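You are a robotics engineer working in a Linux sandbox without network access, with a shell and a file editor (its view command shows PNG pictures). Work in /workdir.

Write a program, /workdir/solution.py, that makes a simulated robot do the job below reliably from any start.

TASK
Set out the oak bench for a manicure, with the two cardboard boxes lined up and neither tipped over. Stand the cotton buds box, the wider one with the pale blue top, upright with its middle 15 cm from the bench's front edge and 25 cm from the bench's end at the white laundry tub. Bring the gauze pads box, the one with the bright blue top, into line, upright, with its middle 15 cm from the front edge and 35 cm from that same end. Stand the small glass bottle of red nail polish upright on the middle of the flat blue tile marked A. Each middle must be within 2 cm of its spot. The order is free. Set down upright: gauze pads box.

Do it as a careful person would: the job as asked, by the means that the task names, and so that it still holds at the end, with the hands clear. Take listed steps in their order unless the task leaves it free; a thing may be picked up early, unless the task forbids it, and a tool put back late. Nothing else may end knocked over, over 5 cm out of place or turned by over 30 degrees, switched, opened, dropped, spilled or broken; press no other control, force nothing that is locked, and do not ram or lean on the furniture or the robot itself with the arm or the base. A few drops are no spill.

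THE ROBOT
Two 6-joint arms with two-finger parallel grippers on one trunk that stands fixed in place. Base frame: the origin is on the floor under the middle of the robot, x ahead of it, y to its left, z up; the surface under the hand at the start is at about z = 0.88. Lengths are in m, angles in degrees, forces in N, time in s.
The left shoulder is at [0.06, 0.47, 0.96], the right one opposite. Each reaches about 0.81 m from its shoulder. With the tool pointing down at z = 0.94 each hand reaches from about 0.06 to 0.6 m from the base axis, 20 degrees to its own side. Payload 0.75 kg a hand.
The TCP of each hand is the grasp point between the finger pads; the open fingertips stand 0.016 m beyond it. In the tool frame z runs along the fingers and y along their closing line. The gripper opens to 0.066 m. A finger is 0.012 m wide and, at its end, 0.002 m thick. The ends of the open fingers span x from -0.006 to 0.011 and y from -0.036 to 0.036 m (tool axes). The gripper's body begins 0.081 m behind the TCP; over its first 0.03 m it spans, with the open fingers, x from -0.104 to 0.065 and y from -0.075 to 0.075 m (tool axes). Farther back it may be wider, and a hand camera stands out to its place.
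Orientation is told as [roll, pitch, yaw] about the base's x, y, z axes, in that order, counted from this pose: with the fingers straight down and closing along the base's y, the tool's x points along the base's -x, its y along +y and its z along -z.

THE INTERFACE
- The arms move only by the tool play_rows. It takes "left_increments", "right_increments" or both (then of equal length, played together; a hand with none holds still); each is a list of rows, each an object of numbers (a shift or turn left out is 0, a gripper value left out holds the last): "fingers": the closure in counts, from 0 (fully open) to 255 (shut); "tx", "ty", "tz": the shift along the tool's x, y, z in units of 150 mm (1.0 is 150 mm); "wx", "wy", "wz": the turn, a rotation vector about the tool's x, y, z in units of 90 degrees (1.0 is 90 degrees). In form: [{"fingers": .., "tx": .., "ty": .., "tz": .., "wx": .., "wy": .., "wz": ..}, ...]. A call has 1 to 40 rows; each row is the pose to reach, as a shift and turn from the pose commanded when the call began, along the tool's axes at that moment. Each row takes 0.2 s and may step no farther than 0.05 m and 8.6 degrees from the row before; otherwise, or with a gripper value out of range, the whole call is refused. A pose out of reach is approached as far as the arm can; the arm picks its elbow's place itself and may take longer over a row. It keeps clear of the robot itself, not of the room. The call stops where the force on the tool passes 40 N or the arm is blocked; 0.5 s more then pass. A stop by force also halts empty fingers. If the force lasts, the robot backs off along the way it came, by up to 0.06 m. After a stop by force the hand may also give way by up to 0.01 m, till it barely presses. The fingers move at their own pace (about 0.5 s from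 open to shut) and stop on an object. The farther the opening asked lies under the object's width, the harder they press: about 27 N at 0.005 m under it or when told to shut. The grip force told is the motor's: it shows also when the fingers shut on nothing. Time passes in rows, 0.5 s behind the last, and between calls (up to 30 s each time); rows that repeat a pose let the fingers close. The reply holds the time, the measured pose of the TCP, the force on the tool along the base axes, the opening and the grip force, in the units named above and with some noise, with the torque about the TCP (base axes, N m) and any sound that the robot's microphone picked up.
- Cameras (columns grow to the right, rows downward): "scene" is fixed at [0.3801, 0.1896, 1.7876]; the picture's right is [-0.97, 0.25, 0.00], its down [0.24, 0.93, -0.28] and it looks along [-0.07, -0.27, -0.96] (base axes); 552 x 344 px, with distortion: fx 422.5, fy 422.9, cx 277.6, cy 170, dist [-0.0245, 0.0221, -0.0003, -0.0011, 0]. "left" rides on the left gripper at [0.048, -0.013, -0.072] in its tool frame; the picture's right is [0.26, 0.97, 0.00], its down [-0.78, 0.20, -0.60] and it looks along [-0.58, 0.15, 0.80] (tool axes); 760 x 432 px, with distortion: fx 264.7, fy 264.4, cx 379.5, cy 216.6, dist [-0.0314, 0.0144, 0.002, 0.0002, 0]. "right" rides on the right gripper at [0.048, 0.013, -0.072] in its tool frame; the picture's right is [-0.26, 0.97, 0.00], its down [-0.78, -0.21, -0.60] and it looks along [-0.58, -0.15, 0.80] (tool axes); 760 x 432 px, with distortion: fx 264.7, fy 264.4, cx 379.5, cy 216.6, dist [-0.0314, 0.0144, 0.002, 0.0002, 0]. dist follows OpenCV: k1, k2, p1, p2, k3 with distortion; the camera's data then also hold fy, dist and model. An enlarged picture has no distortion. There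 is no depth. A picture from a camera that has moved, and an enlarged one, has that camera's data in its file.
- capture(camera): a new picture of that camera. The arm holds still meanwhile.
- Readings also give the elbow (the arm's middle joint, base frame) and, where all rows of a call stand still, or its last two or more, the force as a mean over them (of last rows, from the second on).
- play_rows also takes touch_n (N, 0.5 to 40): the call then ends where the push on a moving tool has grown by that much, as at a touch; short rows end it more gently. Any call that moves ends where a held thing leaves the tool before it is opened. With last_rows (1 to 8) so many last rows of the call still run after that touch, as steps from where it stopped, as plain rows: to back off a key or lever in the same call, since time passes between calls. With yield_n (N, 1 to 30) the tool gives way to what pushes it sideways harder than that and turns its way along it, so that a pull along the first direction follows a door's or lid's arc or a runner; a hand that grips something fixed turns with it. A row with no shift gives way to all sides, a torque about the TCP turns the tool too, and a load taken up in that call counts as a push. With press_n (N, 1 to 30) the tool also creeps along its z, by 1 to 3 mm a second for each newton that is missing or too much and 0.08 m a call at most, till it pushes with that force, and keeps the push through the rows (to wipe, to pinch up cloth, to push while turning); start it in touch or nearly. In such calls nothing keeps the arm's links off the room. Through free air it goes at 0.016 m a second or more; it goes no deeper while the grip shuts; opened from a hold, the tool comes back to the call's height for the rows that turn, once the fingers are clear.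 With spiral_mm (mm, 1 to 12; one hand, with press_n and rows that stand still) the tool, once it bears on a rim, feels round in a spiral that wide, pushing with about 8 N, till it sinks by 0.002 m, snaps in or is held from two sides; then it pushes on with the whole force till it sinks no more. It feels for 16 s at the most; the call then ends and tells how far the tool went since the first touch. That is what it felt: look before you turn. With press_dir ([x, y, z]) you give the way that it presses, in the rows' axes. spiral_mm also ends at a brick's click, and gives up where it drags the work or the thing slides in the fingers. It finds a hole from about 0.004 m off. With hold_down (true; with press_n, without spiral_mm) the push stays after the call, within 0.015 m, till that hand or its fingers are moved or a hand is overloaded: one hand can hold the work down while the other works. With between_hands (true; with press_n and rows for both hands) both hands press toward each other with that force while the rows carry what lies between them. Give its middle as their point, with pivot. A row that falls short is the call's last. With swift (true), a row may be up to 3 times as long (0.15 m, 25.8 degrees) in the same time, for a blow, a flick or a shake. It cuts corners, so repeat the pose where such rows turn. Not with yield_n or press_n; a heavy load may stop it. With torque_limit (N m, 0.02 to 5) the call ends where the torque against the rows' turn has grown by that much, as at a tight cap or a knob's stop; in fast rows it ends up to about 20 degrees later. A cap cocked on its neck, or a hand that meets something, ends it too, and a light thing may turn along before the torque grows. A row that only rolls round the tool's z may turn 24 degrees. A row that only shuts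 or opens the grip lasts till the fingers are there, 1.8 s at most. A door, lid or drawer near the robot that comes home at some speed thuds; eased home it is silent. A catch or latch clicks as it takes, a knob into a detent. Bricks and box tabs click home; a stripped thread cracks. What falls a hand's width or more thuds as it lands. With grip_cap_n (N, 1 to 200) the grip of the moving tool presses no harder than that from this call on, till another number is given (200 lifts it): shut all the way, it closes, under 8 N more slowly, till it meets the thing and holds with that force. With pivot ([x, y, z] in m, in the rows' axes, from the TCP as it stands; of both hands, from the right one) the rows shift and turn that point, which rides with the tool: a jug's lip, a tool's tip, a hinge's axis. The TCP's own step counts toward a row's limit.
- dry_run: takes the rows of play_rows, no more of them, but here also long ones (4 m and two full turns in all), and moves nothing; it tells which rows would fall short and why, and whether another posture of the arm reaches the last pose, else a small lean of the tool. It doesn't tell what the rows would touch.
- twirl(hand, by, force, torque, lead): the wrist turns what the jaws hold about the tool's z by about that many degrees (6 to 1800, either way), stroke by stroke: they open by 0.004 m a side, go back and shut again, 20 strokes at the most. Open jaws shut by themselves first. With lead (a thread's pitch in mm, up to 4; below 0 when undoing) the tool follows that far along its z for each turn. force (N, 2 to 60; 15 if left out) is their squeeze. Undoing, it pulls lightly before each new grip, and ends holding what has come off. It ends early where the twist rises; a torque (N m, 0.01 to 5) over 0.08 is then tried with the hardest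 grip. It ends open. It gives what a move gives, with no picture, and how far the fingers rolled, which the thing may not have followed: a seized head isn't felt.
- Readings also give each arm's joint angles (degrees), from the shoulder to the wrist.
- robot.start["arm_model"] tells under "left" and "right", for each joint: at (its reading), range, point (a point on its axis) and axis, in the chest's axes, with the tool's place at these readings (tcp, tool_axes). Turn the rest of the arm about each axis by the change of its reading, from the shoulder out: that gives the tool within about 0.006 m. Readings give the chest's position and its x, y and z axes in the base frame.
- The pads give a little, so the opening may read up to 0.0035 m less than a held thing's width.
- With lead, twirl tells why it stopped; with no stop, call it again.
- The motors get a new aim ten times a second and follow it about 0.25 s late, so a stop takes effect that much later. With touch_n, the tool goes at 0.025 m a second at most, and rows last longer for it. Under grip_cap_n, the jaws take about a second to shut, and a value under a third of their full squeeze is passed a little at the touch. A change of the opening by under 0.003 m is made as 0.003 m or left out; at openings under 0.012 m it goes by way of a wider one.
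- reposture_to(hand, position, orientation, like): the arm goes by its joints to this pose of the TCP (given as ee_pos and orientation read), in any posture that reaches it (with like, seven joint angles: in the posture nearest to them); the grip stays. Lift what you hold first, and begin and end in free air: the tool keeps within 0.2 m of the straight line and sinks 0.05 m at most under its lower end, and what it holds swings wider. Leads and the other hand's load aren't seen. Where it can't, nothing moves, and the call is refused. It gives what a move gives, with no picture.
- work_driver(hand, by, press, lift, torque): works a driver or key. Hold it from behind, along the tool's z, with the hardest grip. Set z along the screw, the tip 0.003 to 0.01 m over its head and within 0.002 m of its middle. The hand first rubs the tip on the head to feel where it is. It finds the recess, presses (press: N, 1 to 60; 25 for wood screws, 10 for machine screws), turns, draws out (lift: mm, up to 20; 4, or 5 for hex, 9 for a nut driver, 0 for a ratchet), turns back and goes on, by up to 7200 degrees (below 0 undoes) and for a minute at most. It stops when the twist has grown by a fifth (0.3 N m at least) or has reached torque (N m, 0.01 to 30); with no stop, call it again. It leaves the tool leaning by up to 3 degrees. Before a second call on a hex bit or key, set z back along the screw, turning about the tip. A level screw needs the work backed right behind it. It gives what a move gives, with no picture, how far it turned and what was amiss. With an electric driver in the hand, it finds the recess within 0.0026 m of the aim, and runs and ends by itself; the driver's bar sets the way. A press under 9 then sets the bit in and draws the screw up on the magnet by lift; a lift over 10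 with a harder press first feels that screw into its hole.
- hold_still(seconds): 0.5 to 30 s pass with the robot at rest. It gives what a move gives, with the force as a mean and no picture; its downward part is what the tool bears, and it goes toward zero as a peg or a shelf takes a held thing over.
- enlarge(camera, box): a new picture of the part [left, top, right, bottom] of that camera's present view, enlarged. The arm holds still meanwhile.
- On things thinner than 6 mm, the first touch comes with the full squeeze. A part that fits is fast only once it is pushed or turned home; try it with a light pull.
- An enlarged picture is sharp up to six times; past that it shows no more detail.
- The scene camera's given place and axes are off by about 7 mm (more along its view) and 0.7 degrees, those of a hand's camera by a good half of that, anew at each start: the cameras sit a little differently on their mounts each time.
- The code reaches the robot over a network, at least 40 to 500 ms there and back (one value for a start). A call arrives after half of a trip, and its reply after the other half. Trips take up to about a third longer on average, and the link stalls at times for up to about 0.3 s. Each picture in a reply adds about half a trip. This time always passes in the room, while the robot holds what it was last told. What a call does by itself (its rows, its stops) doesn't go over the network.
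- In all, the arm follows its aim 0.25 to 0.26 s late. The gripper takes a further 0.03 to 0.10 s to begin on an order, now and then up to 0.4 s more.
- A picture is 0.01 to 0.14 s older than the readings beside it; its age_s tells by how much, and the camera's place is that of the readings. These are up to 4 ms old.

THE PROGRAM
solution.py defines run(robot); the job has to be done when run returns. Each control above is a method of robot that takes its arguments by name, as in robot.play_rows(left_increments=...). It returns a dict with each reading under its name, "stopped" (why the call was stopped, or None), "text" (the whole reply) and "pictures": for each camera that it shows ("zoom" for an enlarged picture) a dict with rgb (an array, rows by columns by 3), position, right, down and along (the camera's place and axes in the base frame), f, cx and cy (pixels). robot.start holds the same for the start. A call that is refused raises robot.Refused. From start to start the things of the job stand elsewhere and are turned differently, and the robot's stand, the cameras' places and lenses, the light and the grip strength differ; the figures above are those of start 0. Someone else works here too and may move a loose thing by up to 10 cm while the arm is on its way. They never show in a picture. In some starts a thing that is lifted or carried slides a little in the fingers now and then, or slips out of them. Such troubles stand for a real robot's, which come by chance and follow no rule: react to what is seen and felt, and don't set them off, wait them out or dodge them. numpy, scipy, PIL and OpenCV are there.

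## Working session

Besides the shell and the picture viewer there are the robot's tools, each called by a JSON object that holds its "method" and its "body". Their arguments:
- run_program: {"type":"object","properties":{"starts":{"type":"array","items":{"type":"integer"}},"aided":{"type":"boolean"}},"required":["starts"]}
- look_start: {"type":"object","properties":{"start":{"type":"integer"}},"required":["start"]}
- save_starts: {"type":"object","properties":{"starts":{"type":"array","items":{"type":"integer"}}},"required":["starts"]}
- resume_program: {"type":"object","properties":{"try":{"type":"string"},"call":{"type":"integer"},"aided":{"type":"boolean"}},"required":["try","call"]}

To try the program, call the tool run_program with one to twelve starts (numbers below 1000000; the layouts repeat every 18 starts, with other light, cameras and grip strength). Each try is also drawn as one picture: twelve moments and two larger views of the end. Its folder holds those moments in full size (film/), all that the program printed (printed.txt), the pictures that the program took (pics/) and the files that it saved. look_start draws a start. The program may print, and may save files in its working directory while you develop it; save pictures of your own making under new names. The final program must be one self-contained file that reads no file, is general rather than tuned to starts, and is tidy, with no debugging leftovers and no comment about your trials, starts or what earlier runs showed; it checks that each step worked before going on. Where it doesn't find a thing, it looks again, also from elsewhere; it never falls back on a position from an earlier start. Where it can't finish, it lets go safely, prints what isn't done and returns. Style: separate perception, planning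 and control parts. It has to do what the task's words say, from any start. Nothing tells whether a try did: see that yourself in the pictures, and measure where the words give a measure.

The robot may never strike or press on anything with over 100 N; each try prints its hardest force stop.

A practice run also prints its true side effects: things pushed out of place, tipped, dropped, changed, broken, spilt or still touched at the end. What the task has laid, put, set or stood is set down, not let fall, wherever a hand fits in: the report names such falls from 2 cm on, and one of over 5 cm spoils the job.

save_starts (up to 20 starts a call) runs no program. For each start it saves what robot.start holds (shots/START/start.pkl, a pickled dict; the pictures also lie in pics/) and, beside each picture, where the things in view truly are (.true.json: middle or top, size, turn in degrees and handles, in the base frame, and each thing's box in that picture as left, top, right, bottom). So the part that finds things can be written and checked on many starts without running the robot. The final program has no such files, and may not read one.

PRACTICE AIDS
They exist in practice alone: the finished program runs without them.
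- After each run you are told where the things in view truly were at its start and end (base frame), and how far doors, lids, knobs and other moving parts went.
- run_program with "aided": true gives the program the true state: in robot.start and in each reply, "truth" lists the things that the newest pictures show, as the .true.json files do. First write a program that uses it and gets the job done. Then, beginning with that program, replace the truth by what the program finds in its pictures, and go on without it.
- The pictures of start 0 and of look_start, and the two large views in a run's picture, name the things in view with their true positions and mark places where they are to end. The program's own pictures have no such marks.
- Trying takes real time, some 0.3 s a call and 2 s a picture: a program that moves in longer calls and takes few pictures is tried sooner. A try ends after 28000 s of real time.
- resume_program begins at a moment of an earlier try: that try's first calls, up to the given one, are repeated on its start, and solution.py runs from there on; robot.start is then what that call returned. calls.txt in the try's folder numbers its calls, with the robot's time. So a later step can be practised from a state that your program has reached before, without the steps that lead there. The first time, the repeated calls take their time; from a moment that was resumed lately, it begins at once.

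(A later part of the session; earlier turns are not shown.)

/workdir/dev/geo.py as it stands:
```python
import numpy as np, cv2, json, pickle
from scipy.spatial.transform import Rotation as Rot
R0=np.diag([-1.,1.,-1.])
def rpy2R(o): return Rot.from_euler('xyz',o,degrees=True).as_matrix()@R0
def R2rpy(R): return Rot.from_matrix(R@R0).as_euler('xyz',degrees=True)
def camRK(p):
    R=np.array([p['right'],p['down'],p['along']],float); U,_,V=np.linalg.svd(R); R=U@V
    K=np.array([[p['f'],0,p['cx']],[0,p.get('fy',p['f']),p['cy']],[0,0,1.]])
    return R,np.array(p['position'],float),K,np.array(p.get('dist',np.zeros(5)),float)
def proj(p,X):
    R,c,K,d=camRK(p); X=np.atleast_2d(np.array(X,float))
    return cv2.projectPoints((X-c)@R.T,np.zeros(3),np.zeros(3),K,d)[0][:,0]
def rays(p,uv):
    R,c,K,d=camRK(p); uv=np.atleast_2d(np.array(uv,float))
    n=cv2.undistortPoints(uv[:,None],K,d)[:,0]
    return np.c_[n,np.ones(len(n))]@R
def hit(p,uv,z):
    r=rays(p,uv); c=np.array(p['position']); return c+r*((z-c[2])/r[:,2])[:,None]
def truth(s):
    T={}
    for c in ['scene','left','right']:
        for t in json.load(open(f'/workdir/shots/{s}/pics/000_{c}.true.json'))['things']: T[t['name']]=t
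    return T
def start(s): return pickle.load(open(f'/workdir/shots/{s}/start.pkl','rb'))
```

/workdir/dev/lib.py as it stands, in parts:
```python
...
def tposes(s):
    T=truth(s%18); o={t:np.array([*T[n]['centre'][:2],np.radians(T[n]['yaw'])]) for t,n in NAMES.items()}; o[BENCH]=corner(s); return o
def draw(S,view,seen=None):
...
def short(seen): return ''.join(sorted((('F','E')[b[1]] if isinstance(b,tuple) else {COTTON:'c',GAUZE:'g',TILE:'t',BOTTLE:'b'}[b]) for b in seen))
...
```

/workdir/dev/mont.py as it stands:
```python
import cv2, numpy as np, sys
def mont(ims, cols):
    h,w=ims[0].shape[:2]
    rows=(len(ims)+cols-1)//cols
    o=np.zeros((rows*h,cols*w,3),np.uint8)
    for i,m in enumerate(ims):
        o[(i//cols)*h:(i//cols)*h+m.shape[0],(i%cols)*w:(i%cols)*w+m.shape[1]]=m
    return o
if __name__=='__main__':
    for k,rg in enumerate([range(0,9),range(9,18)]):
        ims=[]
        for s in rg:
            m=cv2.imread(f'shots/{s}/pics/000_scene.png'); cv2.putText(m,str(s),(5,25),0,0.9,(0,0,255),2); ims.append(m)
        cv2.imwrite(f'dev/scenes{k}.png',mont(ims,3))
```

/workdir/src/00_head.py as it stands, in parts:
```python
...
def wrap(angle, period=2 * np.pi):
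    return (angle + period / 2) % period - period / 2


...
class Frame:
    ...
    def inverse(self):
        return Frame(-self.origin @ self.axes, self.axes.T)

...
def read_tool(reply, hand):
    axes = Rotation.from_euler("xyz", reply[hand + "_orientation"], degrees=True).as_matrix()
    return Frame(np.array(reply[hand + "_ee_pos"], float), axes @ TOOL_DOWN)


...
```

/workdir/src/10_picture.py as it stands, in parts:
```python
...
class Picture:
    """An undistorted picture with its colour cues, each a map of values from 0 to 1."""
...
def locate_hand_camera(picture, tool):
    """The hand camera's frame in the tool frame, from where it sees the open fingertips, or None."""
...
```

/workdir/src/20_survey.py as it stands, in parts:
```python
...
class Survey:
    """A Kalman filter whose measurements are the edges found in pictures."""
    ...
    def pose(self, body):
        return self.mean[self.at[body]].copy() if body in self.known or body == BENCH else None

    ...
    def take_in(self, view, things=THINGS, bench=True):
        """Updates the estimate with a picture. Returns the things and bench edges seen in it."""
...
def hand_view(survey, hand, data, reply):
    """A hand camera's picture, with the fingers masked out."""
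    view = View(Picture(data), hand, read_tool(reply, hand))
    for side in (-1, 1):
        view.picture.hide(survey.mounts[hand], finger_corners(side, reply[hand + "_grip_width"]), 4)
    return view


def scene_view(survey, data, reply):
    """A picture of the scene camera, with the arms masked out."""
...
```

```bash
cd /workdir; cat src/20_survey.py; cat dev/lib.py; cat dev/kin.py; cat dev/base.py
```

```text
# ---------------------------------------------------------------------------------------------
# Perception: one estimate of the bench, the things and the errors of cameras and hands
# ---------------------------------------------------------------------------------------------

BENCH = "bench"
DEGREE = np.radians(1.0)
UNKNOWN = np.diag([0.2, 0.2, 1.0]) ** 2
WORK_REGION = (0.15, -0.65, 0.78, 0.60)
HAND_ERROR = np.diag([0.006] * 3 + [2.5 * DEGREE] * 3) ** 2


@dataclass(eq=False)
class View:
    """A picture, the camera that took it and, for a hand's camera, the tool's reading."""
    picture: Picture
    source: str
    tool: Frame = None


@dataclass(eq=False)
class Sighting:
    body: object
    foot: float
    pose: np.ndarray
    edges: list
    part: object


class Survey:
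    """A Kalman filter whose measurements are the edges found in pictures."""

    def __init__(self, scene_picture):
        along = scene_picture.given.axes[:, 2]
        scene = block_diag(0.007 ** 2 * np.eye(3) + 0.012 ** 2 * np.outer(along, along),
                           (0.6 * DEGREE) ** 2 * np.eye(3))
        blocks = {"scene": scene, "left": HAND_ERROR, "right": HAND_ERROR,
                  BENCH: np.diag([0.2, 0.3, 0.1]) ** 2, **{thing: UNKNOWN for thing in THINGS}}
        ends = np.cumsum([len(block) for block in blocks.values()])
        self.at = {key: slice(end - len(blocks[key]), end) for key, end in zip(blocks, ends)}
        self.cov = block_diag(*blocks.values())
        self.mean = np.zeros(len(self.cov))
        self.mean[self.at[BENCH]] = [0.24, -0.45, 0.0]
        self.known = set()
        self.mounts = {}
        self.last_tools = {}

    def pose(self, body):
        return self.mean[self.at[body]].copy() if body in self.known or body == BENCH else None

    def frame(self, body):
        pose = self.pose(body)
        return standing(pose, foot_height(body, pose, self.pose(TILE)))

    def true_tool(self, hand, tool, state=None):
        """Where a tool that reads `tool` truly is."""
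        error = (self.mean if state is None else state)[self.at[hand]]
        return tool.nudged(error[:3], error[3:])

    def camera(self, view, state):
        if view.source in HANDS:
            return self.true_tool(view.source, view.tool, state) @ self.mounts[view.source]
        error = state[self.at["scene"]]
        return view.picture.given.nudged(error[:3], error[3:])

    def forget(self, thing):
        self.known.discard(thing)
        self.cov = self._loosened(self.cov, thing)

    def _loosened(self, cov, thing):
        cov, at = cov.copy(), self.at[thing]
        cov[at, :] = cov[:, at] = 0.0
        cov[at, at] = UNKNOWN
        return cov

    def _drift(self, hand, tool):
        """A hand's error changes with its posture, the more the farther it has gone."""
        last = self.last_tools.get(hand, tool)
        gone = np.linalg.norm(tool.origin - last.origin) + 0.2 * np.linalg.norm(rotvec_of(tool.axes @ last.axes.T))
        kept, at = np.exp(-(gone + 0.004) / 0.8), self.at[hand]
        self.mean[at] *= kept
        self.cov[at, :] *= kept
        self.cov[:, at] *= kept
        self.cov[at, at] += (1 - kept ** 2) * HAND_ERROR
        self.last_tools[hand] = tool

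    def _misses(self, view, state, sighting):
        camera, frame = self.camera(view, state), standing(state[self.at[sighting.body]], sighting.foot)
        return np.concatenate([misses(view.picture, camera, frame, edges) for edges in sighting.edges])

    def _solve(self, view, mean, cov, sightings, state, robust=True):
        """The most likely (state, covariance, cost), given a prior and some sightings."""
        prior = np.linalg.inv(cov)
        indices = np.arange(len(mean))
        for _ in range(4):
            information, gradient = prior.copy(), prior @ (state - mean)
            cost = (state - mean) @ gradient
            for sighting in sightings:
                used = np.concatenate([indices[self.at[view.source]], indices[self.at[sighting.body]]])
                miss = self._misses(view, state, sighting)
                slopes = np.column_stack([self._misses(view, state + 1e-6 * (indices == k), sighting) - miss
                                          for k in used]) / 1e-6
                weights = (1 / (1 + (miss / 0.7) ** 2) if robust else np.ones(len(miss))) / 3
                information[np.ix_(used, used)] += slopes.T @ (slopes * weights[:, None])
                gradient[used] += slopes.T @ (weights * miss)
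                cost += weights @ miss ** 2
            state = state - np.linalg.solve(information, gradient)
        return state, np.linalg.inv(information), cost

    def _sight(self, view, body, pose, part, outlines_for, clear):
        """Fits one body on its own, starting at `pose`. Returns its sighting if its edges show."""
        picture, at = view.picture, self.at[body]
        foot = foot_height(body, pose, self.pose(TILE))
        mean, cov = self.mean.copy(), self._loosened(self.cov, body)
        mean[at] = pose
        state = mean
        for reach in (5, 3, 2):
            camera, frame = self.camera(view, state), standing(state[at], foot)
            outlines = [o for o in outlines_for(frame.to_own(camera.origin)) if o.cue or reach < 5]
            edges = [trace(picture, camera, frame, outline, reach, clear) for outline in outlines]
            sighting = Sighting(body, foot, pose, edges, part)
            if sum(len(e.points) for e in edges) < 10:
                return None
            state, _, _ = self._solve(view, mean, cov, [sighting], state)
        camera, frame = self.camera(view, state), standing(state[at], foot)
        fitting = [np.abs(misses(picture, camera, frame, e)) < 1.0 for e in edges]
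        cued = [k for k, outline in enumerate(outlines) if outline.cue]
        support = sum(fitting[k].sum() for k in cued)
        in_view = sum(edges[k].in_view for k in cued)
        whole = 30 if body == BENCH else sum(len(outlines[k].points) for k in cued)
        if support < 0.6 * in_view or support < 0.4 * whole:
            return None
        edges = [Edges(e.points[ok], e.pixels[ok], e.normals[ok], e.slack[ok], e.in_view)
                 for e, ok in zip(edges, fitting)]
        return Sighting(body, foot, state[at], edges, part)

    def _sight_thing(self, view, thing):
        camera, old = self.camera(view, self.mean), self.pose(thing)
        region = WORK_REGION if old is None else (*(old[:2] - 0.2), *(old[:2] + 0.2))
        for pose in likely_poses(view.picture, camera, thing, self.pose(TILE), region)[:3]:
            if old is not None:
                period = {"box": np.pi, "tile": np.pi / 2, "bottle": 1e-6}[thing.shape]
                pose[2] = old[2] + wrap(pose[2] - old[2], period)
            sighting = self._sight(view, thing, pose, thing, lambda eye: thing_outlines(thing, eye), view.picture.clear)
            if sighting:
                return sighting
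        return None

    def _sight_bench(self, view, edge, pose):
        part = (BENCH, edge)
        play = 0.05 if part in self.known else (0.14, 0.3)[edge]
        twist = (6 if view.source in HANDS or (BENCH, 0) not in self.known and edge == 0 else 1.5) * DEGREE
        pose = likely_bench(view.picture, self.camera(view, self.mean), pose, edge, play, twist)
        if pose is None:
            return None
        return self._sight(view, BENCH, pose, part, lambda eye: bench_outlines(eye)[edge:edge + 1], view.picture.clear)

    def take_in(self, view, things=THINGS, bench=True):
        """Updates the estimate with a picture. Returns the things and bench edges seen in it."""
        if view.source in HANDS:
            self._drift(view.source, view.tool)
        sightings = [self._sight_thing(view, thing) for thing in things]
        if bench:
            front = self._sight_bench(view, 0, self.pose(BENCH))
            start = self.pose(BENCH) if front is None or (BENCH, 1) in self.known else front.pose
            sightings += [front, self._sight_bench(view, 1, start)]
        sightings = [sighting for sighting in sightings if sighting]
        self._absorb(view, sightings)
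        return {sighting.part for sighting in sightings}

    def _absorb(self, view, sightings):
        """Solves for all sightings together, dropping old places that no longer fit."""
        def solve(loose, used):
            mean, cov = self.mean.copy(), self.cov
            for sighting in loose:
                mean[self.at[sighting.body]] = sighting.pose
                cov = self._loosened(cov, sighting.body)
            return self._solve(view, mean, cov, used, mean, robust=False)

        loose = [s for s in sightings if s.body != BENCH and (s.body not in self.known or view.source == "scene")]
        best = solve(loose, sightings)
        while best[2] > 25:
            trials = [(solve(loose, [t for t in sightings if t is not s]) if s.body == BENCH
                       else solve(loose + [s], sightings), s) for s in sightings if s not in loose]
            trial, culprit = min(trials, key=lambda t: t[0][2], default=(best, None))
            if trial[2] > best[2] - 25:
                break
            best = trial
            if culprit.body == BENCH:
                sightings.remove(culprit)
            else:
                loose.append(culprit)
        self.mean, self.cov, self.cost = best
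        self.known.update(sighting.part for sighting in sightings)


def hand_view(survey, hand, data, reply):
    """A hand camera's picture, with the fingers masked out."""
    view = View(Picture(data), hand, read_tool(reply, hand))
    for side in (-1, 1):
        view.picture.hide(survey.mounts[hand], finger_corners(side, reply[hand + "_grip_width"]), 4)
    return view


def scene_view(survey, data, reply):
    """A picture of the scene camera, with the arms masked out."""
    view = View(Picture(data), "scene")
    camera = survey.camera(view, survey.mean)
    cube = lattice(*[[-0.045, 0.045]] * 3)
    margin = round(0.012 * view.picture.focal[0])
    for hand in HANDS:
        tool = read_tool(reply, hand)
        elbow, wrist = np.array(reply[hand + "_elbow"]), tool.to_base(UP * WRIST_Z)
        parts = [block_corners(block) for block in HAND_BLOCKS]
        parts += [finger_corners(side, reply[hand + "_grip_width"]) for side in (-1, 1)]
        for points in [tool.to_base(part) for part in parts] + [np.vstack([elbow + cube, wrist + cube])]:
            view.picture.hide(camera, points, margin)
    return view
import sys,glob,pickle,time,json; sys.path.insert(0,'/workdir/dev')
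for _f in sorted(glob.glob('/workdir/src/[0-8]*.py')): exec(compile(open(_f).read(),_f,'exec'))
from geo import start,truth
from mont import mont
np.set_printoptions(suppress=True,linewidth=200,precision=1)
NAMES={COTTON:'cotton buds box',GAUZE:'gauze pads box',BOTTLE:'nail polish bottle',TILE:'bath letter tile'}
def corner(s):
    s%=18
    return np.array([.26 if s in(11,16) else .21,{2:-.51,3:-.51,9:-.51,17:-.51,7:-.41,11:-.41,12:-.41,8:-.36,16:-.31}.get(s,-.46),0])
def tposes(s):
    T=truth(s%18); o={t:np.array([*T[n]['centre'][:2],np.radians(T[n]['yaw'])]) for t,n in NAMES.items()}; o[BENCH]=corner(s); return o
def draw(S,view,seen=None):
    P=view.picture; m=np.clip(P.rgb[...,::-1]*(.55+.45*P.clear[...,None]),0,255).astype(np.uint8).copy(); cam=S.camera(view,S.mean)
    for b in (*THINGS,BENCH):
        if S.pose(b) is None: continue
        F=S.frame(b); eye=F.to_own(cam.origin)
        for k,o in enumerate(bench_outlines(eye) if b==BENCH else thing_outlines(b,eye)):
            ok=seen is None or ((b,k) if b==BENCH else b) in seen
            for u in P.project(cam,F.to_base(o.points)):
                if np.abs(u).max()<2000: cv2.circle(m,(int(round(u[0])),int(round(u[1]))),1,(0,200,0) if ok else (255,0,255),-1)
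    o=np.zeros((432,760,3),np.uint8); o[:min(432,m.shape[0]),:min(760,m.shape[1])]=m[:432,:760]; return o
def short(seen): return ''.join(sorted((('F','E')[b[1]] if isinstance(b,tuple) else {COTTON:'c',GAUZE:'g',TILE:'t',BOTTLE:'b'}[b]) for b in seen))
def pin(S,s):
    for b,p in tposes(s).items():
        S.mean[S.at[b]]=p; S.cov=S._loosened(S.cov,b); S.cov[S.at[b],S.at[b]]=np.diag([.0004,.0004,.005])**2; S.known.add(b)
    S.known|={(BENCH,0),(BENCH,1)}
from geo import *
class Kin:
    def __init__(s,m):
        s.keep=[i for i,a in enumerate(m['axis']) if np.any(a)]
        s.at=np.array(m['at'])[s.keep]; s.P=np.array(m['point'])[s.keep]+[0,0,.96]; s.A=np.array(m['axis'])[s.keep]; s.A/=np.linalg.norm(s.A,axis=1)[:,None]
        s.p=np.array(m['tcp'])+[0,0,.96]; s.R=Rot.from_matrix(np.array(m['tool_axes']).T).as_matrix()
    def fk(s,q):
        R=np.eye(3); t=np.zeros(3); P=[];A=[]
        for p,a,d in zip(s.P,s.A,np.radians(q-s.at)):
            P.append(R@p+t); A.append(R@a)
            r=Rot.from_rotvec(a*d).as_matrix(); t=R@(p-r@p)+t; R=R@r
        p=R@s.p+t; A=np.array(A)
        return p,R@s.R,np.r_[np.cross(A,p-np.array(P)).T,A.T]
    def ik(s,p,R,q):
        q=np.array(q,float)
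        for i in range(20):
            a,B,J=s.fk(q); e=np.r_[p-a,Rot.from_matrix(R@B.T).as_rotvec()]
            q+=np.degrees(np.linalg.solve(J,e))
            if np.abs(e).max()<1e-6: break
        return q
import numpy as np, cv2, pickle
from scipy.spatial.transform import Rotation as Rot
R0=np.diag([-1.,1.,-1.])
def rpy2R(o): return Rot.from_euler('xyz',o,degrees=True).as_matrix()@R0
def R2rpy(R): return Rot.from_matrix(R@R0).as_euler('xyz',degrees=True)
def Rz(a): return Rot.from_euler('z',a,degrees=True).as_matrix()
def Ry(a): return Rot.from_euler('y',a,degrees=True).as_matrix()
def Rx(a): return Rot.from_euler('x',a,degrees=True).as_matrix()
LOG=[]
class Bot:
    def __init__(s,robot):
        s.r=robot; s.last=robot.start
        s.cmd={h:s.pose(h) for h in ('left','right')}
        LOG.append(('start',robot.start))
    def pose(s,h): return np.array(s.last[h+'_ee_pos']),rpy2R(s.last[h+'_orientation'])
    def move(s,h,p,R,step=0.03,turn=7,fingers=None,hold=1,tag='',**kw):
        p0,Rc=s.cmd[h]; p=np.array(p,float)
        d=Rc.T@(p-p0); w=Rot.from_matrix(Rc.T@R).as_rotvec(degrees=True)
        n=int(max(1,np.ceil(np.linalg.norm(d)/step),np.ceil(np.linalg.norm(w)/turn)))
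        rows=[]
        for k in list(range(1,n+1))+[n]*hold:
            a=d*k/n/0.15; b=w*k/n/90
            r=dict(tx=a[0],ty=a[1],tz=a[2],wx=b[0],wy=b[1],wz=b[2])
            r={k:float(v) for k,v in r.items()}
            if fingers is not None: r['fingers']=fingers
            rows.append(r)
        s.last=s.r.play_rows(**{h+'_increments':rows},**kw)
        s.cmd[h]=(p,R)
        q,Q=s.pose(h)
        print(tag,h,'t',s.last['t'],'cmd',p.round(4),'err',((q-p)*1000).round(1),Rot.from_matrix(Q@R.T).as_rotvec(degrees=True).round(1),'F',s.last[h+'_force'],'w',s.last[h+'_grip_width'],s.last[h+'_grasp_force'],s.last['stopped'],list(s.last['pictures']),s.last[h+'_joint angles'])
        LOG.append((tag,s.last))
        return s.last
    def cap(s,c,tag=''):
        r=s.r.capture(camera=c); LOG.append((tag,r)); s.last={**s.last,**r}; return r
    def truth(s,n):
        for tag,r in LOG[::-1]:
            t=r.get('truth')
            if t:
                for x in (t['things'] if isinstance(t,dict) else t):
                    if x['name']==n: return x
def save(): pickle.dump(LOG,open('log.pkl','wb'))
def home(b,h):
    p,R=b.pose(h)
    b.last=b.r.reposture_to(hand=h,position=[float(v) for v in p],orientation=[0,0,0],like=b.last[h+'_joint angles'])
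    b.cmd[h]=(p,R0.copy()); print('home',b.last['t'],b.pose(h)[0]-p,b.last[h+'_orientation'],b.last['stopped'])
def zoom(b,P,half,tag):
    p=b.r.start['pictures']['scene']; d=np.array(P)-p['position']; z=d@p['along']
    u=p['cx']+p['f']*(d@p['right'])/z; v=p['cy']+p['f']*(d@p['down'])/z; s=p['f']*half/z
    box=[int(max(0,u-s*1.6)),int(max(0,v-s)),int(min(552,u+s*1.6)),int(min(344,v+s))]
    r=b.r.enlarge(camera='scene',box=box); LOG.append((tag,{**b.last,**r})); return r
def radial(h,p,lean):
    sh=np.array([0.06,0.47 if h=='left' else -0.47]); d=np.array(p[:2])-sh
    return Rz(np.degrees(np.arctan2(d[1],d[0])))@Ry(-lean)@R0
```

View /workdir/start0/pics/000_scene.png

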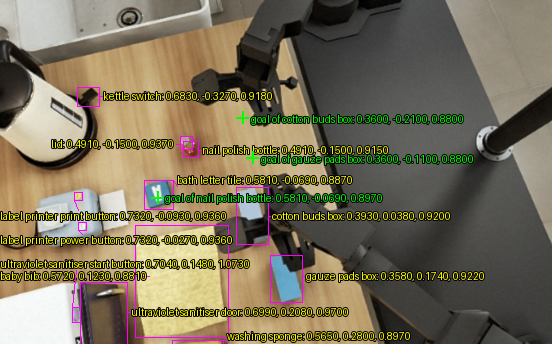

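```bash
cd /workdir; cat dev/e3.py dev/geo.py dev/mont.py dev/tab.py; python dev/tab.py; ls runs/006_start5; python - <<'E'
import pickle
L=pickle.load(open('runs/006_start5/log.pkl','rb'))
for t,r in L: print(t,list(r.get('pictures',{})),end=' | ')
print(L[0][1].keys())
print(L[0][1]['arm_model'])
E
```

```text
CM=[]
def run(robot):
    try: go(robot)
    finally: save(); pickle.dump(CM,open('cm.pkl','wb'))
def tool(hd,lean): return Rz(hd)@Ry(-lean)@R0
def go(robot):
    b=Bot(robot)
    mv=b.move
    def m(h,p,R,**k):
        r=mv(h,p,R,**k); CM.append((h,np.array(p),R,r[h+'_joint angles'],r[h+'_ee_pos'],r[h+'_orientation'],r[h+'_force'],k))
        if any('reach' in k for k in r) or r['stopped']: print(r['text'][-400:]); raise SystemExit
        return r
    home(b,'left'); home(b,'right')
    m('left',[0.3,0.5,1.12],R0,tag='park')
    m('right',[0.28,-0.42,1.12],R0,tag='park'); b.cap('right','park'); b.cap('scene','scene')
    c=np.array(b.truth('nail polish bottle')['centre']); t=np.array(b.truth('bath letter tile')['centre'])
    cb=np.array(b.truth('cotton buds box')['centre']); gb=np.array(b.truth('gauze pads box')['centre'])
    zoom(b,(c+t)/2,0.10,'bottle'); zoom(b,(cb+gb)/2,0.14,'boxes')
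    for lean in (45,25):
        R=radial('right',c,lean)
        g=np.array([c[0],c[1],0.937])
        for back,up in ((0.08,0.03),(0.04,0.01),(0.0,0.0)):
            m('right',g-back*R[:,2]+[0,0,up],R,tag=f'b{lean}',step=0.02); b.cap('right',f'b{lean}')
        m('right',g-0.08*R[:,2]+[0,0,0.03],R,tag='out')
    R=tool(90,20)
    p=np.array([0.35,-0.15,1.02])
    m('right',p,R,tag='line'); b.cap('right','line')
    for d in [(0,-.03,0)]*3+[(0,.03,0)]*4+[(0,0,.004)]*4+[(0,0,-.004)]*6+[(0,0,.01)]+[(-.004,0,0)]*4+[(.004,0,0)]*4:
        p=p+d; m('right',p,R,tag='line',step=0.01)
    b.cap('right','line')
    m('right',[0.28,-0.42,1.12],R0,tag='park')
    for c in (gb,cb):
        R=tool(-90,20); g=np.array([c[0],c[1],0.945])
        for back in (0.12,0.06):
            m('left',g-back*R[:,2],R,tag='box',step=0.02); b.cap('left','box')
        m('left',g-0.12*R[:,2],R,tag='box',step=0.02)
import numpy as np, cv2, json, pickle
from scipy.spatial.transform import Rotation as Rot
R0=np.diag([-1.,1.,-1.])
def rpy2R(o): return Rot.from_euler('xyz',o,degrees=True).as_matrix()@R0
def R2rpy(R): return Rot.from_matrix(R@R0).as_euler('xyz',degrees=True)
def camRK(p):
    R=np.array([p['right'],p['down'],p['along']],float); U,_,V=np.linalg.svd(R); R=U@V
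    K=np.array([[p['f'],0,p['cx']],[0,p.get('fy',p['f']),p['cy']],[0,0,1.]])
    return R,np.array(p['position'],float),K,np.array(p.get('dist',np.zeros(5)),float)
def proj(p,X):
    R,c,K,d=camRK(p); X=np.atleast_2d(np.array(X,float))
    return cv2.projectPoints((X-c)@R.T,np.zeros(3),np.zeros(3),K,d)[0][:,0]
def rays(p,uv):
    R,c,K,d=camRK(p); uv=np.atleast_2d(np.array(uv,float))
    n=cv2.undistortPoints(uv[:,None],K,d)[:,0]
    return np.c_[n,np.ones(len(n))]@R
def hit(p,uv,z):
    r=rays(p,uv); c=np.array(p['position']); return c+r*((z-c[2])/r[:,2])[:,None]
def truth(s):
    T={}
    for c in ['scene','left','right']:
        for t in json.load(open(f'/workdir/shots/{s}/pics/000_{c}.true.json'))['things']: T[t['name']]=t
    return T
def start(s): return pickle.load(open(f'/workdir/shots/{s}/start.pkl','rb'))
import cv2, numpy as np, sys
def mont(ims, cols):
    h,w=ims[0].shape[:2]
    rows=(len(ims)+cols-1)//cols
    o=np.zeros((rows*h,cols*w,3),np.uint8)
    for i,m in enumerate(ims):
        o[(i//cols)*h:(i//cols)*h+m.shape[0],(i%cols)*w:(i%cols)*w+m.shape[1]]=m
    return o
if __name__=='__main__':
    for k,rg in enumerate([range(0,9),range(9,18)]):
        ims=[]
        for s in rg:
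            m=cv2.imread(f'shots/{s}/pics/000_scene.png'); cv2.putText(m,str(s),(5,25),0,0.9,(0,0,255),2); ims.append(m)
        cv2.imwrite(f'dev/scenes{k}.png',mont(ims,3))
import json,pickle,sys,numpy as np
for s in (map(int,sys.argv[1:]) if len(sys.argv)>1 else range(18)):
    T={}
    for c in ['scene','left','right']:
        for t in json.load(open(f'shots/{s}/pics/000_{c}.true.json'))['things']: T[t['name']]=t
    d=pickle.load(open(f'shots/{s}/start.pkl','rb'))
    print(s,'L',d['left_ee_pos'],d['left_orientation'],'R',d['right_ee_pos'],d['right_orientation'],'cam',d['pictures']['scene']['position'],d['pictures']['scene']['f'], d['pictures']['left']['f'],d['pictures']['right']['f'],d['chest position'])
    print('    ',[(n[:6],T[n].get('centre',T[n].get('top')),T[n]['yaw']) for n in ['oak bench','cotton buds box','gauze pads box','nail polish bottle','bath letter tile'] if n in T])
    print('    ',[(T[n]['size']) for n in ['oak bench','cotton buds box','gauze pads box','nail polish bottle','bath letter tile'] if n in T], d['arm_model']['left']['point'][0])
print(T.keys())
0 L [0.3386, 0.105, 1.0455] [0.6, 0.4, 0.0] R [0.3208, -0.1503, 1.0463] [-0.4, 0.4, 0.2] cam [0.3801 0.1896 1.7876] 422.5 264.7 264.7 [0.0, 0.0001, 0.96]
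     [('oak be', [0.55, 0.45, 0.88], -90.0), ('cotton', [0.393, 0.038, 0.92], -90.0), ('gauze ', [0.358, 0.174, 0.922], -90.0), ('nail p', [0.491, -0.15, 0.915], -90.0), ('bath l', [0.581, -0.069, 0.887], 3.0)]
     [[1.72, 0.62], [0.1, 0.04, 0.08], [0.085, 0.04, 0.085], [0.03, 0.03, 0.07], [0.052, 0.052, 0.014]] [0.06, 0.47, -0.048]
1 L [0.3581, 0.6788, 1.0311] [-1.1, 1.9, 0.0] R [0.2964, -0.194, 1.0944] [-0.3, 0.3, 0.2] cam [0.1045 0.4394 1.9109] 450.4 264.7 264.7 [0.0, 0.0, 0.96]
     [('cotton', [0.423, 0.042, 0.92], -90.0), ('gauze ', [0.371, 0.135, 0.922], -90.0), ('nail p', [0.529, -0.15, 0.915], -90.0), ('bath l', [0.513, -0.063, 0.887], -100.0)]
     [[0.1, 0.04, 0.08], [0.085, 0.04, 0.085], [0.03, 0.03, 0.07], [0.052, 0.052, 0.014]] [0.06, 0.47, -0.0481]
2 L [0.2882, 0.0347, 1.0782] [0.8, 0.5, -0.1] R [0.4187, -0.2916, 1.0466] [-0.3, 0.5, 0.0] cam [ 0.2941 -0.1292  1.8009] 395.8 264.7 264.7 [0.0, -0.0, 0.96]
     [('oak be', [0.55, 0.4, 0.88], -90.0), ('cotton', [0.41, -0.022, 0.92], -90.0), ('gauze ', [0.352, 0.06, 0.922], -90.0), ('nail p', [0.51, -0.222, 0.915], -90.0), ('bath l', [0.528, -0.11, 0.887], -36.0)]
     [[1.72, 0.62], [0.1, 0.04, 0.08], [0.085, 0.04, 0.085], [0.03, 0.03, 0.07], [0.052, 0.052, 0.014]] [0.06, 0.47, -0.0481]
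3 L [0.289, 0.0256, 1.0441] [0.7, 0.4, -0.1] R [0.3508, -0.2273, 1.0467] [-0.3, 0.5, 0.1] cam [ 0.5756 -0.2144  2.1252] 450.4 264.7 264.7 [-0.0001, -0.0001, 0.96]
     [('oak be', [0.55, 0.4, 0.88], -90.0), ('cotton', [0.394, -0.015, 0.92], -90.0), ('gauze ', [0.374, 0.112, 0.922], -90.0), ('nail p', [0.497, -0.2, 0.915], -90.0), ('bath l', [0.568, -0.163, 0.887], 18.0)]
     [[1.72, 0.62], [0.1, 0.04, 0.08], [0.085, 0.04, 0.085], [0.03, 0.03, 0.07], [0.052, 0.052, 0.014]] [0.06, 0.47, -0.048]
4 L [0.2724, 0.1, 1.0929] [0.7, 0.4, -0.1] R [0.3468, -0.2344, 1.084] [-0.4, 0.4, 0.1] cam [0.27   0.1128 1.8071] 389.4 264.7 264.7 [-0.0, -0.0001, 0.9601]
     [('cotton', [0.41, 0.045, 0.92], -90.0), ('gauze ', [0.39, 0.184, 0.922], -90.0), ('nail p', [0.529, -0.15, 0.915], -90.0), ('bath l', [0.607, -0.041, 0.887], 160.0)]
     [[0.1, 0.04, 0.08], [0.085, 0.04, 0.085], [0.03, 0.03, 0.07], [0.052, 0.052, 0.014]] [0.06, 0.47, -0.048]
5 L [0.2738, 0.0966, 1.075] [0.6, 0.3, 0.0] R [0.2984, -0.1909, 1.1272] [-0.3, 0.4, 0.1] cam [0.426  0.025  1.7911] 366.7 264.7 264.7 [-0.0001, -0.0, 0.96]
     [('oak be', [0.55, 0.45, 0.88], -90.0), ('cotton', [0.393, 0.027, 0.92], -90.0), ('gauze ', [0.378, 0.188, 0.922], -90.0), ('nail p', [0.528, -0.15, 0.915], -90.0), ('bath l', [0.522, -0.057, 0.887], 158.0)]
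     [[1.72, 0.62], [0.1, 0.04, 0.08], [0.085, 0.04, 0.085], [0.03, 0.03, 0.07], [0.052, 0.052, 0.014]] [0.06, 0.47, -0.048]
6 L [0.2783, 0.0808, 1.0879] [0.6, 0.4, -0.1] R [0.2592, -0.1304, 1.109] [-0.6, 0.3, 0.1] cam [ 0.2471 -0.0727  1.7596] 450.4 264.7 264.7 [0.0001, 0.0, 0.9599]
     [('cotton', [0.409, 0.066, 0.92], -90.0), ('gauze ', [0.355, 0.098, 0.922], -90.0), ('nail p', [0.51, -0.17, 0.915], -90.0), ('bath l', [0.46, -0.073, 0.887], 135.0)]
     [[0.1, 0.04, 0.08], [0.085, 0.04, 0.085], [0.03, 0.03, 0.07], [0.052, 0.052, 0.014]] [0.06, 0.47, -0.0481]
7 L [0.2601, 0.1295, 1.0893] [0.6, 0.3, 0.0] R [0.2684, -0.1103, 1.102] [-0.5, 0.3, 0.0] cam [0.4739 0.2863 1.7475] 374.0 264.7 264.7 [-0.0002, 0.0, 0.9599]
     [('oak be', [0.55, 0.5, 0.88], -90.0), ('cotton', [0.394, 0.091, 0.92], -90.0), ('gauze ', [0.384, 0.231, 0.922], -90.0), ('nail p', [0.494, -0.1, 0.915], -90.0), ('bath l', [0.493, -0.016, 0.887], -43.0)]
     [[1.72, 0.62], [0.1, 0.04, 0.08], [0.085, 0.04, 0.085], [0.03, 0.03, 0.07], [0.052, 0.052, 0.014]] [0.06, 0.47, -0.048]
8 L [0.3553, 0.2206, 1.0462] [0.3, 0.5, -0.1] R [0.3304, -0.1277, 1.046] [-0.5, 0.3, -0.1] cam [-0.0205  0.0206  2.1222] 450.4 264.7 264.7 [0.0, 0.0001, 0.96]
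     [('oak be', [0.55, 0.55, 0.88], -90.0), ('cotton', [0.394, 0.146, 0.92], -90.0), ('gauze ', [0.351, 0.287, 0.922], -90.0), ('nail p', [0.51, -0.05, 0.915], -90.0), ('bath l', [0.584, 0.069, 0.887], -74.0)]
     [[1.72, 0.62], [0.1, 0.04, 0.08], [0.085, 0.04, 0.085], [0.03, 0.03, 0.07], [0.052, 0.052, 0.014]] [0.06, 0.47, -0.048]
9 L [0.2855, 0.0533, 1.0815] [0.6, 0.3, -0.1] R [0.3371, -0.3042, 1.1234] [-0.1, 0.4, 0.0] cam [0.5829 0.1636 1.774 ] 450.4 264.7 264.7 [-0.0, 0.0, 0.96]
     [('cotton', [0.392, -0.018, 0.92], -90.0), ('gauze ', [0.354, 0.107, 0.922], -90.0), ('nail p', [0.51, -0.2, 0.915], -90.0), ('bath l', [0.586, -0.14, 0.887], -145.0)]
     [[0.1, 0.04, 0.08], [0.085, 0.04, 0.085], [0.03, 0.03, 0.07], [0.052, 0.052, 0.014]] [0.06, 0.47, -0.048]
10 L [0.3352, 0.1132, 1.0457] [0.5, 0.5, -0.1] R [0.4015, -0.2595, 1.0465] [-0.3, 0.6, 0.1] cam [0.5432 0.2147 1.7426] 432.5 264.7 264.7 [-0.0001, -0.0, 0.9601]
     [('oak be', [0.55, 0.45, 0.88], -90.0), ('cotton', [0.429, 0.04, 0.92], -90.0), ('gauze ', [0.377, 0.174, 0.922], -90.0), ('nail p', [0.51, -0.17, 0.915], -90.0), ('bath l', [0.554, -0.044, 0.887], 53.0)]
     [[1.72, 0.62], [0.1, 0.04, 0.08], [0.085, 0.04, 0.085], [0.03, 0.03, 0.07], [0.052, 0.052, 0.014]] [0.06, 0.47, -0.0481]
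11 L [0.3172, 0.158, 1.046] [0.5, 0.4, 0.0] R [0.2649, -0.118, 1.105] [-0.5, 0.4, 0.0] cam [0.4565 0.2462 1.8079] 386.9 264.7 264.7 [-0.0001, 0.0001, 0.9602]
     [('cotton', [0.448, 0.115, 0.92], -90.0), ('gauze ', [0.439, 0.238, 0.922], -90.0), ('nail p', [0.55, -0.1, 0.915], -90.0), ('bath l', [0.625, 0.024, 0.887], -52.0)]
     [[0.1, 0.04, 0.08], [0.085, 0.04, 0.085], [0.03, 0.03, 0.07], [0.052, 0.052, 0.014]] [0.06, 0.47, -0.048]
12 L [0.3201, 0.1508, 1.0458] [0.6, 0.5, -0.1] R [0.3213, -0.1495, 1.046] [-0.5, 0.4, 0.0] cam [0.3533 0.1317 2.1348] 450.4 264.7 264.7 [-0.0, 0.0001, 0.9599]
     [('oak be', [0.55, 0.5, 0.88], -90.0), ('cotton', [0.403, 0.081, 0.92], -90.0), ('gauze ', [0.389, 0.2, 0.922], -90.0), ('nail p', [0.51, -0.122, 0.915], -90.0), ('bath l', [0.493, 0.012, 0.887], 137.0)]
     [[1.72, 0.62], [0.1, 0.04, 0.08], [0.085, 0.04, 0.085], [0.03, 0.03, 0.07], [0.052, 0.052, 0.014]] [0.06, 0.47, -0.048]
13 L [0.2842, 0.0607, 1.045] [0.6, 0.4, -0.1] R [0.3156, -0.1613, 1.0465] [-0.5, 0.3, 0.0] cam [ 0.4377 -0.0411  2.1499] 450.4 264.7 264.7 [0.0001, 0.0001, 0.9598]
     [('oak be', [0.55, 0.45, 0.88], -90.0), ('cotton', [0.417, 0.029, 0.92], -90.0), ('gauze ', [0.357, 0.171, 0.922], -90.0), ('nail p', [0.51, -0.169, 0.915], -90.0), ('bath l', [0.558, -0.037, 0.887], 26.0)]
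     [[1.72, 0.62], [0.1, 0.04, 0.08], [0.085, 0.04, 0.085], [0.03, 0.03, 0.07], [0.052, 0.052, 0.014]] [0.06, 0.47, -0.0481]
14 L [0.3371, 0.1083, 1.0453] [0.5, 0.5, -0.1] R [0.3589, -0.2154, 1.0468] [-0.4, 0.3, 0.1] cam [-0.0217 -0.1625  2.072 ] 450.4 264.7 264.7 [-0.0, 0.0001, 0.96]
     [('oak be', [0.55, 0.45, 0.88], -90.0), ('cotton', [0.408, 0.029, 0.92], -90.0), ('gauze ', [0.351, 0.098, 0.922], -90.0), ('nail p', [0.526, -0.15, 0.915], -90.0), ('bath l', [0.557, -0.053, 0.887], -148.0)]
     [[1.72, 0.62], [0.1, 0.04, 0.08], [0.085, 0.04, 0.085], [0.03, 0.03, 0.07], [0.052, 0.052, 0.014]] [0.06, 0.47, -0.048]
15 L [0.2681, 0.1109, 1.0765] [0.6, 0.4, -0.1] R [0.3621, -0.2094, 1.0466] [-0.3, 0.5, 0.0] cam [0.3754 0.3434 2.0988] 450.4 264.7 264.7 [-0.0, 0.0, 0.96]
     [('cotton', [0.421, 0.046, 0.92], -90.0), ('gauze ', [0.374, 0.182, 0.922], -90.0), ('nail p', [0.51, -0.131, 0.915], -90.0), ('bath l', [0.528, -0.055, 0.887], 101.0)]
     [[0.1, 0.04, 0.08], [0.085, 0.04, 0.085], [0.03, 0.03, 0.07], [0.052, 0.052, 0.014]] [0.06, 0.47, -0.048]
16 L [0.4358, 0.3337, 1.0458] [0.3, 0.6, 0.0] R [0.3405, -0.0974, 1.0446] [-0.7, 0.4, 0.0] cam [0.2244 0.0726 1.8161] 340.6 264.7 264.7 [-0.0001, -0.0001, 0.9602]
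     [('oak be', [0.6, 0.6, 0.88], -90.0), ('cotton', [0.454, 0.177, 0.92], -90.0), ('gauze ', [0.433, 0.316, 0.922], -90.0), ('nail p', [0.548, 0.0, 0.915], -90.0), ('bath l', [0.639, 0.123, 0.887], 158.0)]
     [[1.72, 0.62], [0.1, 0.04, 0.08], [0.085, 0.04, 0.085], [0.03, 0.03, 0.07], [0.052, 0.052, 0.014]] [0.06, 0.47, -0.048]
17 L [0.3762, 0.6502, 1.0333] [-1.0, 1.8, 0.1] R [0.2765, -0.2206, 1.1306] [-0.4, 0.3, 0.1] cam [0.5442 0.2639 1.9315] 450.4 264.7 264.7 [0.0002, -0.0001, 0.9599]
     [('cotton', [0.409, 0.011, 0.92], -90.0), ('gauze ', [0.39, 0.138, 0.922], -90.0), ('nail p', [0.51, -0.2, 0.915], -90.0), ('bath l', [0.486, -0.117, 0.887], -23.0)]
     [[0.1, 0.04, 0.08], [0.085, 0.04, 0.085], [0.03, 0.03, 0.07], [0.052, 0.052, 0.014]] [0.06, 0.47, -0.0481]
dict_keys(['cotton buds box', 'gauze pads box', 'nail polish bottle', 'bath letter tile', 'lid', 'baby bottle', 'baby dummy', 'baby muslin', 'tablet tin', 'formula water tank', 'measuring jug'])
calls.txt
cm.pkl
film
film.png
log.pkl
pics
printed.txt
solution.py
start ['scene', 'right', 'left'] | park [] | park [] | park ['right'] | scene ['scene'] | bottle ['zoom'] | boxes ['zoom'] | b45 [] | b45 ['right'] | b45 [] | b45 ['right'] | b45 [] | b45 ['right'] | out [] | b25 [] | b25 ['right'] | b25 [] | b25 ['right'] | b25 [] | b25 ['right'] | out [] | line [] | line ['right'] | line [] | line [] | line [] | line [] | line [] | line [] | line [] | line [] | line [] | line [] | line [] | line [] | line [] | line [] | line [] | line [] | line [] | line [] | line [] | line [] | line [] | line [] | line [] | line [] | line [] | line [] | line ['right'] | park [] | box [] | box ['left'] | box [] | box ['left'] | box [] | box [] | box ['left'] | box [] | box ['left'] | box [] | dict_keys(['stopped', 'text', 't', 'left_ee_pos',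 'left_orientation', 'left_force', 'left_wrist_torque', 'left_grip_width', 'left_grasp_force', 'left_joint angles', 'left_elbow', 'right_ee_pos', 'right_orientation', 'right_force', 'right_wrist_torque', 'right_grip_width', 'right_grasp_force', 'right_joint angles', 'right_elbow', 'chest position', 'chest axes', 'truth', 'pictures', 'arm_model'])
{'left': {'at': [60.19, 15.05, 0.0, 67.23, 0.02, 98.42, 60.2], 'range': [[-175.0, 175.0], [-104.0, 70.0], [0.0, 0.0], [2.0, 178.0], [-175.0, 175.0], [-105.0, 126.0], [-175.0, 175.0]], 'point': [[0.06, 0.47, -0.048], [0.06, 0.47, 0.0], [0.06, 0.47, 0.0], [0.1273, 0.3525, 0.2743], [0.2258, 0.1806, 0.3011], [0.2751, 0.0946, 0.3146], [0.2744, 0.0957, 0.2098]], 'axis': [[0.0, 0.0, -1.0], [0.8677, 0.4971, 0.0], [0.0, 0.0, 0.0], [0.8677, 0.4971, 0.0], [-0.4925, 0.8598, -0.1344], [0.8677, 0.497, -0.0003], [0.0063, -0.0104, 0.9999]], 'slides': [False, False, False, False, False, False, False], 'tcp': [0.2739, 0.0966, 0.1149], 'tool_axes': [[-1.0, -0.0008, 0.0055], [-0.0008, 0.9999, 0.0104], [-0.0055, 0.0104, -0.9999]]}, 'right': {'at': [49.44, 3.43, 0.0, 72.85, 0.08, 104.25, 49.36], 'range': [[-175.0, 175.0], [-104.0, 70.0], [0.0, 0.0], [2.0, 178.0], [-175.0, 175.0], [-105.0, 126.0], [-175.0, 175.0]], 'point': [[0.06, -0.47, -0.0481], [0.06, -0.47, 0.0], [0.06, -0.47, 0.0], [0.1103, -0.4112, 0.2959], [0.2367, -0.2636, 0.3433], [0.2998, -0.1898, 0.3671], [0.2991, -0.1904, 0.2623]], 'axis': [[0.0, 0.0, 1.0], [-0.7598, 0.6502, 0.0], [0.0, 0.0, 0.0], [-0.7598, 0.6502, 0.0], [0.6316, 0.7381, 0.2372], [-0.76, 0.6499, 0.0014], [-0.007, -0.0061, -1.0]], 'slides': [False, False, False, False, False, False, False], 'tcp': [0.2985, -0.191, 0.1673], 'tool_axes': [[-1.0, -0.001, 0.0062], [-0.001, 1.0, -0.0061], [-0.0062, -0.0061, -1.0]]}}
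```

```bash
cd /workdir; cat > dev/t1.py <<'E'
from lib import *
ims=[]
for s in (map(int,sys.argv[1:]) if len(sys.argv)>1 else range(36)):
    d=start(s); t0=time.time()
    S=Survey(Picture(d['pictures']['scene']))
    for h in HANDS:
        P=Picture(d['pictures'][h]); m=locate_hand_camera(P,read_tool(d,h))
        S.mounts[h]=m or read_tool(d,h).inverse()@P.given
        if m is None: print('no mount',h)
    T=tposes(s); out=[]
    for src in ('scene','right','left'):
        v=scene_view(S,d['pictures'][src],d) if src=='scene' else hand_view(S,src,d['pictures'][src],d)
        seen=S.take_in(v); out.append(f'{short(seen):6s}({S.cost:3.0f})')
        if len(sys.argv)>1: ims.append(draw(S,v,seen))
    e=''
    for b in (BENCH,*THINGS):
        p=S.pose(b)
        e+=f" {'B' if b==BENCH else short([b])}:"+('   --      ' if p is None else f'{(p[0]-T[b][0])*1e3:4.0f} {(p[1]-T[b][1])*1e3:4.0f} {np.degrees(wrap(p[2]-T[b][2],np.pi/2)) if b is not BOTTLE else 0:4.1f}')
    print(f'{s:2d}',*out,e,f'{time.time()-t0:.1f}')
if ims: cv2.imwrite('/workdir/dev/t.png',mont(ims,3))
E
cd dev; python t1.py
```

```text
 0 EFgt  (  5) Ebct  ( 12) cg    (  7)  B:  -3   -3 -0.0 c:   2    1 -0.6 g:   4    2 -1.1 t:   1   -3 -0.1 b:   1   -3  0.0 1.4
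 1 EFbcgt( 19) EFbt  ( 15)       (  0)  B:   0   -3 -0.4 c:   3   -1 -0.3 g:   3   -0 -0.1 t:   7   -4 -1.2 b:   4   -5  0.0 1.2
 2 Fbct  ( 13) Et    (  2) Fgt   (  4)  B:   4    6  0.7 c:  -0    5  0.8 g:  -3   -8  0.6 t:-135  210 36.8 b:   4    4  0.0 1.2
 3 EFbcgt( 13) Ebct  (  9) Fcg   ( 10)  B:  -2   -3  0.1 c:  -2    0  0.1 g:  -2    1  0.2 t:  -0   -1  0.9 b:  -0   -1  0.0 1.3
 4 Fbgt  (  5) Eb    (  4) Fcgt  (  9)  B:  -9   10 -0.5 c:  -3   -1  0.1 g:  -2   -0 -0.8 t:  -4   -3 -0.8 b:  -4   -2  0.0 1.8
 5 EFbcgt( 16) EFbc  ( 11) Fcg   ( 13)  B:  -1   -1  0.2 c:  -1   -1 -0.2 g:   0    1 -0.8 t:  -1   -2 -0.3 b:  -3   -1  0.0 1.3
 6 Fbct  ( 15) EFbt  ( 17) Fcgt  ( 16)  B:  10   -3  0.7 c:   5    3  1.2 g:   4    2  0.9 t: -50  150 -44.0 b:  10    1  0.0 1.3
 7 EFcgt ( 20) EFbt  ( 11) Fcg   ( 17)  B:  -2   -5 -0.2 c:   2   -2 -0.3 g:   2   -1 -0.8 t:   3   -6 -0.4 b:   2   -6  0.0 1.3
 8 EFct  ( 12) Eb    (  3) cg    (  6)  B:   9   -3  0.2 c:   3    1  1.7 g:  -1    1  1.6 t:   5    1 -0.7 b: -13  -16  0.0 1.1
 9 EFbcgt( 23) E     (  4) Fcg   ( 12)  B:   1   -8  0.1 c:   2   -2 -0.3 g:   1   -0 -0.2 t:   5   -5 -0.4 b:   4   -3  0.0 1.3
10 EFcgt ( 15) E     (  1) cg    ( 13)  B:   1   -5 -0.1 c:   3   -1 -0.4 g:   3    1  0.2 t:   5   -3 -0.5 b:   --       1.2
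11 EFbcgt( 12) EFb   ( 10) Fcgt  ( 10)  B:  -0    1 -0.2 c:   3   -0 -0.2 g:   3    1 -0.4 t:   4   -2  0.5 b:   3   -1  0.0 1.4
12 EFbct (  9) Ebc   ( 10) Fcgt  ( 18)  B:  -0    5 -0.1 c:   1    3 -0.3 g:   2    3 -0.6 t: -48  183 41.8 b:   1    1  0.0 1.3
13 EFbcgt( 24) EFb   ( 10) Fcgt  ( 25)  B:  10   -4  1.2 c:   2    0  0.6 g:  -0    1 -0.2 t:   3    2  0.3 b:   2    1  0.0 1.4
14 EFbct ( 15) Eb    (  8) cgt   ( 28)  B:   4   -2  0.1 c:   0    3  1.2 g:  -2    2  1.4 t:-176  192 -31.4 b:   3    1  0.0 1.3
15 EFbcgt( 14) E     (  1) Fcg   ( 14)  B:  -2   -3 -0.0 c:  -0    0 -0.2 g:   0    2 -0.1 t:   2   -2 -0.8 b:   1   -0  0.0 1.3
16 EFbcgt(  9) EFb   (  5) cg    (  7)  B:   1   -5  0.3 c:   1    1  0.5 g:  -0    2  0.4 t:   4    1  0.5 b:   3   -1  0.0 1.2
17 EFbcgt( 23) EFbc  ( 14)       (  0)  B:  -9    4 -0.8 c:  -0    6 -0.9 g:   1    7 -1.2 t:  -2    1 -0.5 b:  -2    3  0.0 1.1
18 Fbcgt ( 23) EFbct ( 19)       (  0)  B:  -4    1 -0.6 c:  -1   -0 -0.4 g:  -1    1 -0.6 t:  -1   -1  0.6 b:  -2   -2  0.0 1.3
19 EFbcgt( 14) EFbg  (  9) gt    ( 18)  B:   2   -6  0.3 c:   1   -3  0.3 g:  -1   -2  0.5 t:-103  167 10.2 b:   2   -4  0.0 1.4
20 Fbcgt (  5) Ebc   ( 11) Fgt   (  9)  B:   4   -4  0.7 c:  -2   -3 -0.1 g:  -2   -3  0.2 t:-127  147 36.5 b:  -3   -3  0.0 1.7
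21 EFbcgt( 15) EFbcgt( 19) Fcg   ( 13)  B:  -2   -4 -0.1 c:  -1   -0  0.0 g:  -1    1 -0.2 t:   1   -3  0.2 b:   0   -2  0.0 1.5
22 Fbt   (  7) EFbct ( 11) cg    (  4)  B:  -7    3 -0.5 c:   1   -1 -1.1 g:   4    1 -1.9 t:  -3   -4 -1.5 b:  -5   -4  0.0 1.6
23 EFbcgt( 10) EFbct ( 18) g     (  3)  B:  -0   -4 -0.1 c:   2   -0 -0.1 g:   3    1  0.5 t:   3   -1 -0.1 b:   2   -2  0.0 1.0
24 Fbcgt (  7) EFbg  (  8) gt    ( 39)  B:   3    0  0.2 c:   2    2 -0.9 g:   1    2  0.2 t: -73  139 -43.9 b:   2    1  0.0 1.5
25 EFbcgt(  7) Eb    (  8) c     (  5)  B:  -1    4 -0.3 c:  -1   -4  0.2 g:  -1   -7 -0.3 t:  -4   -4  0.1 b:  -3   -2  0.0 1.4
26 EFbct ( 11) EFbt  ( 10) cg    (  5)  B:  -1   -3 -0.2 c:   0   -2  2.2 g:  -5   -2  2.0 t:   0   -6 -0.4 b:  -1   -6  0.0 1.4
27 EFbct ( 10) EFbct ( 19) Fcg   (  7)  B:   1   -4  0.7 c:  -4   -1  0.9 g:  -6   -0  0.4 t:  -2   -1  0.1 b:  -2   -1  0.0 1.3
28 EFbcgt( 16) EFbc  ( 14) Fcgt  ( 23)  B:   5   -5  0.8 c:   1    1  0.5 g:  -1    2  1.0 t:-115  220 36.2 b:   4    0  0.0 1.4
29 EFbcgt( 20) EFbt  ( 10)       (  0)  B:  -2   -8  0.1 c:  -2   -6  0.1 g:  -2   -4 -0.4 t:  -1   -7  0.3 b:  -0   -7  0.0 1.1
30 EFbcgt( 13) Eb    (  9) Fcgt  ( 42)  B:   3    1  0.5 c:   3    3  0.0 g:   3    5  0.0 t:   3    4  0.2 b:   1    3  0.0 1.4
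31 EFbcgt( 15) EFb   ( 10) Fct   ( 16)  B:   5   -1  0.6 c:   1   -0  0.2 g:  -1    2  0.2 t:   3    1 -0.0 b:   3    1  0.0 1.4
32 EFbcgt(  9) EFbt  ( 10) Fgt   (  7)  B:   1    0  0.1 c:   3    3 -0.2 g:   2    3  0.3 t:-153  126 -32.0 b:   4    2  0.0 1.5
33 EFbct ( 13) EFb   ( 12) g     (  3)  B:   2   -2  0.8 c:  -3    2  0.1 g:  -4    0  1.7 t:  -2    1 -0.2 b:  -2    2  0.0 0.9
34 EFbcgt( 18) EFb   (  7) Fcgt  ( 29)  B:  -2   -2 -0.1 c:   1   -0 -0.3 g:   1    1  0.0 t:   2   -1  0.2 b:   2   -1  0.0 1.6
35 Ecg   (  9) EFbc  (  8) Fcg   ( 15)  B:  -4   10 -0.1 c:  -2    8 -0.1 g:  -2    8  0.3 t:   --       b:  -5    5  0.0 1.6
```

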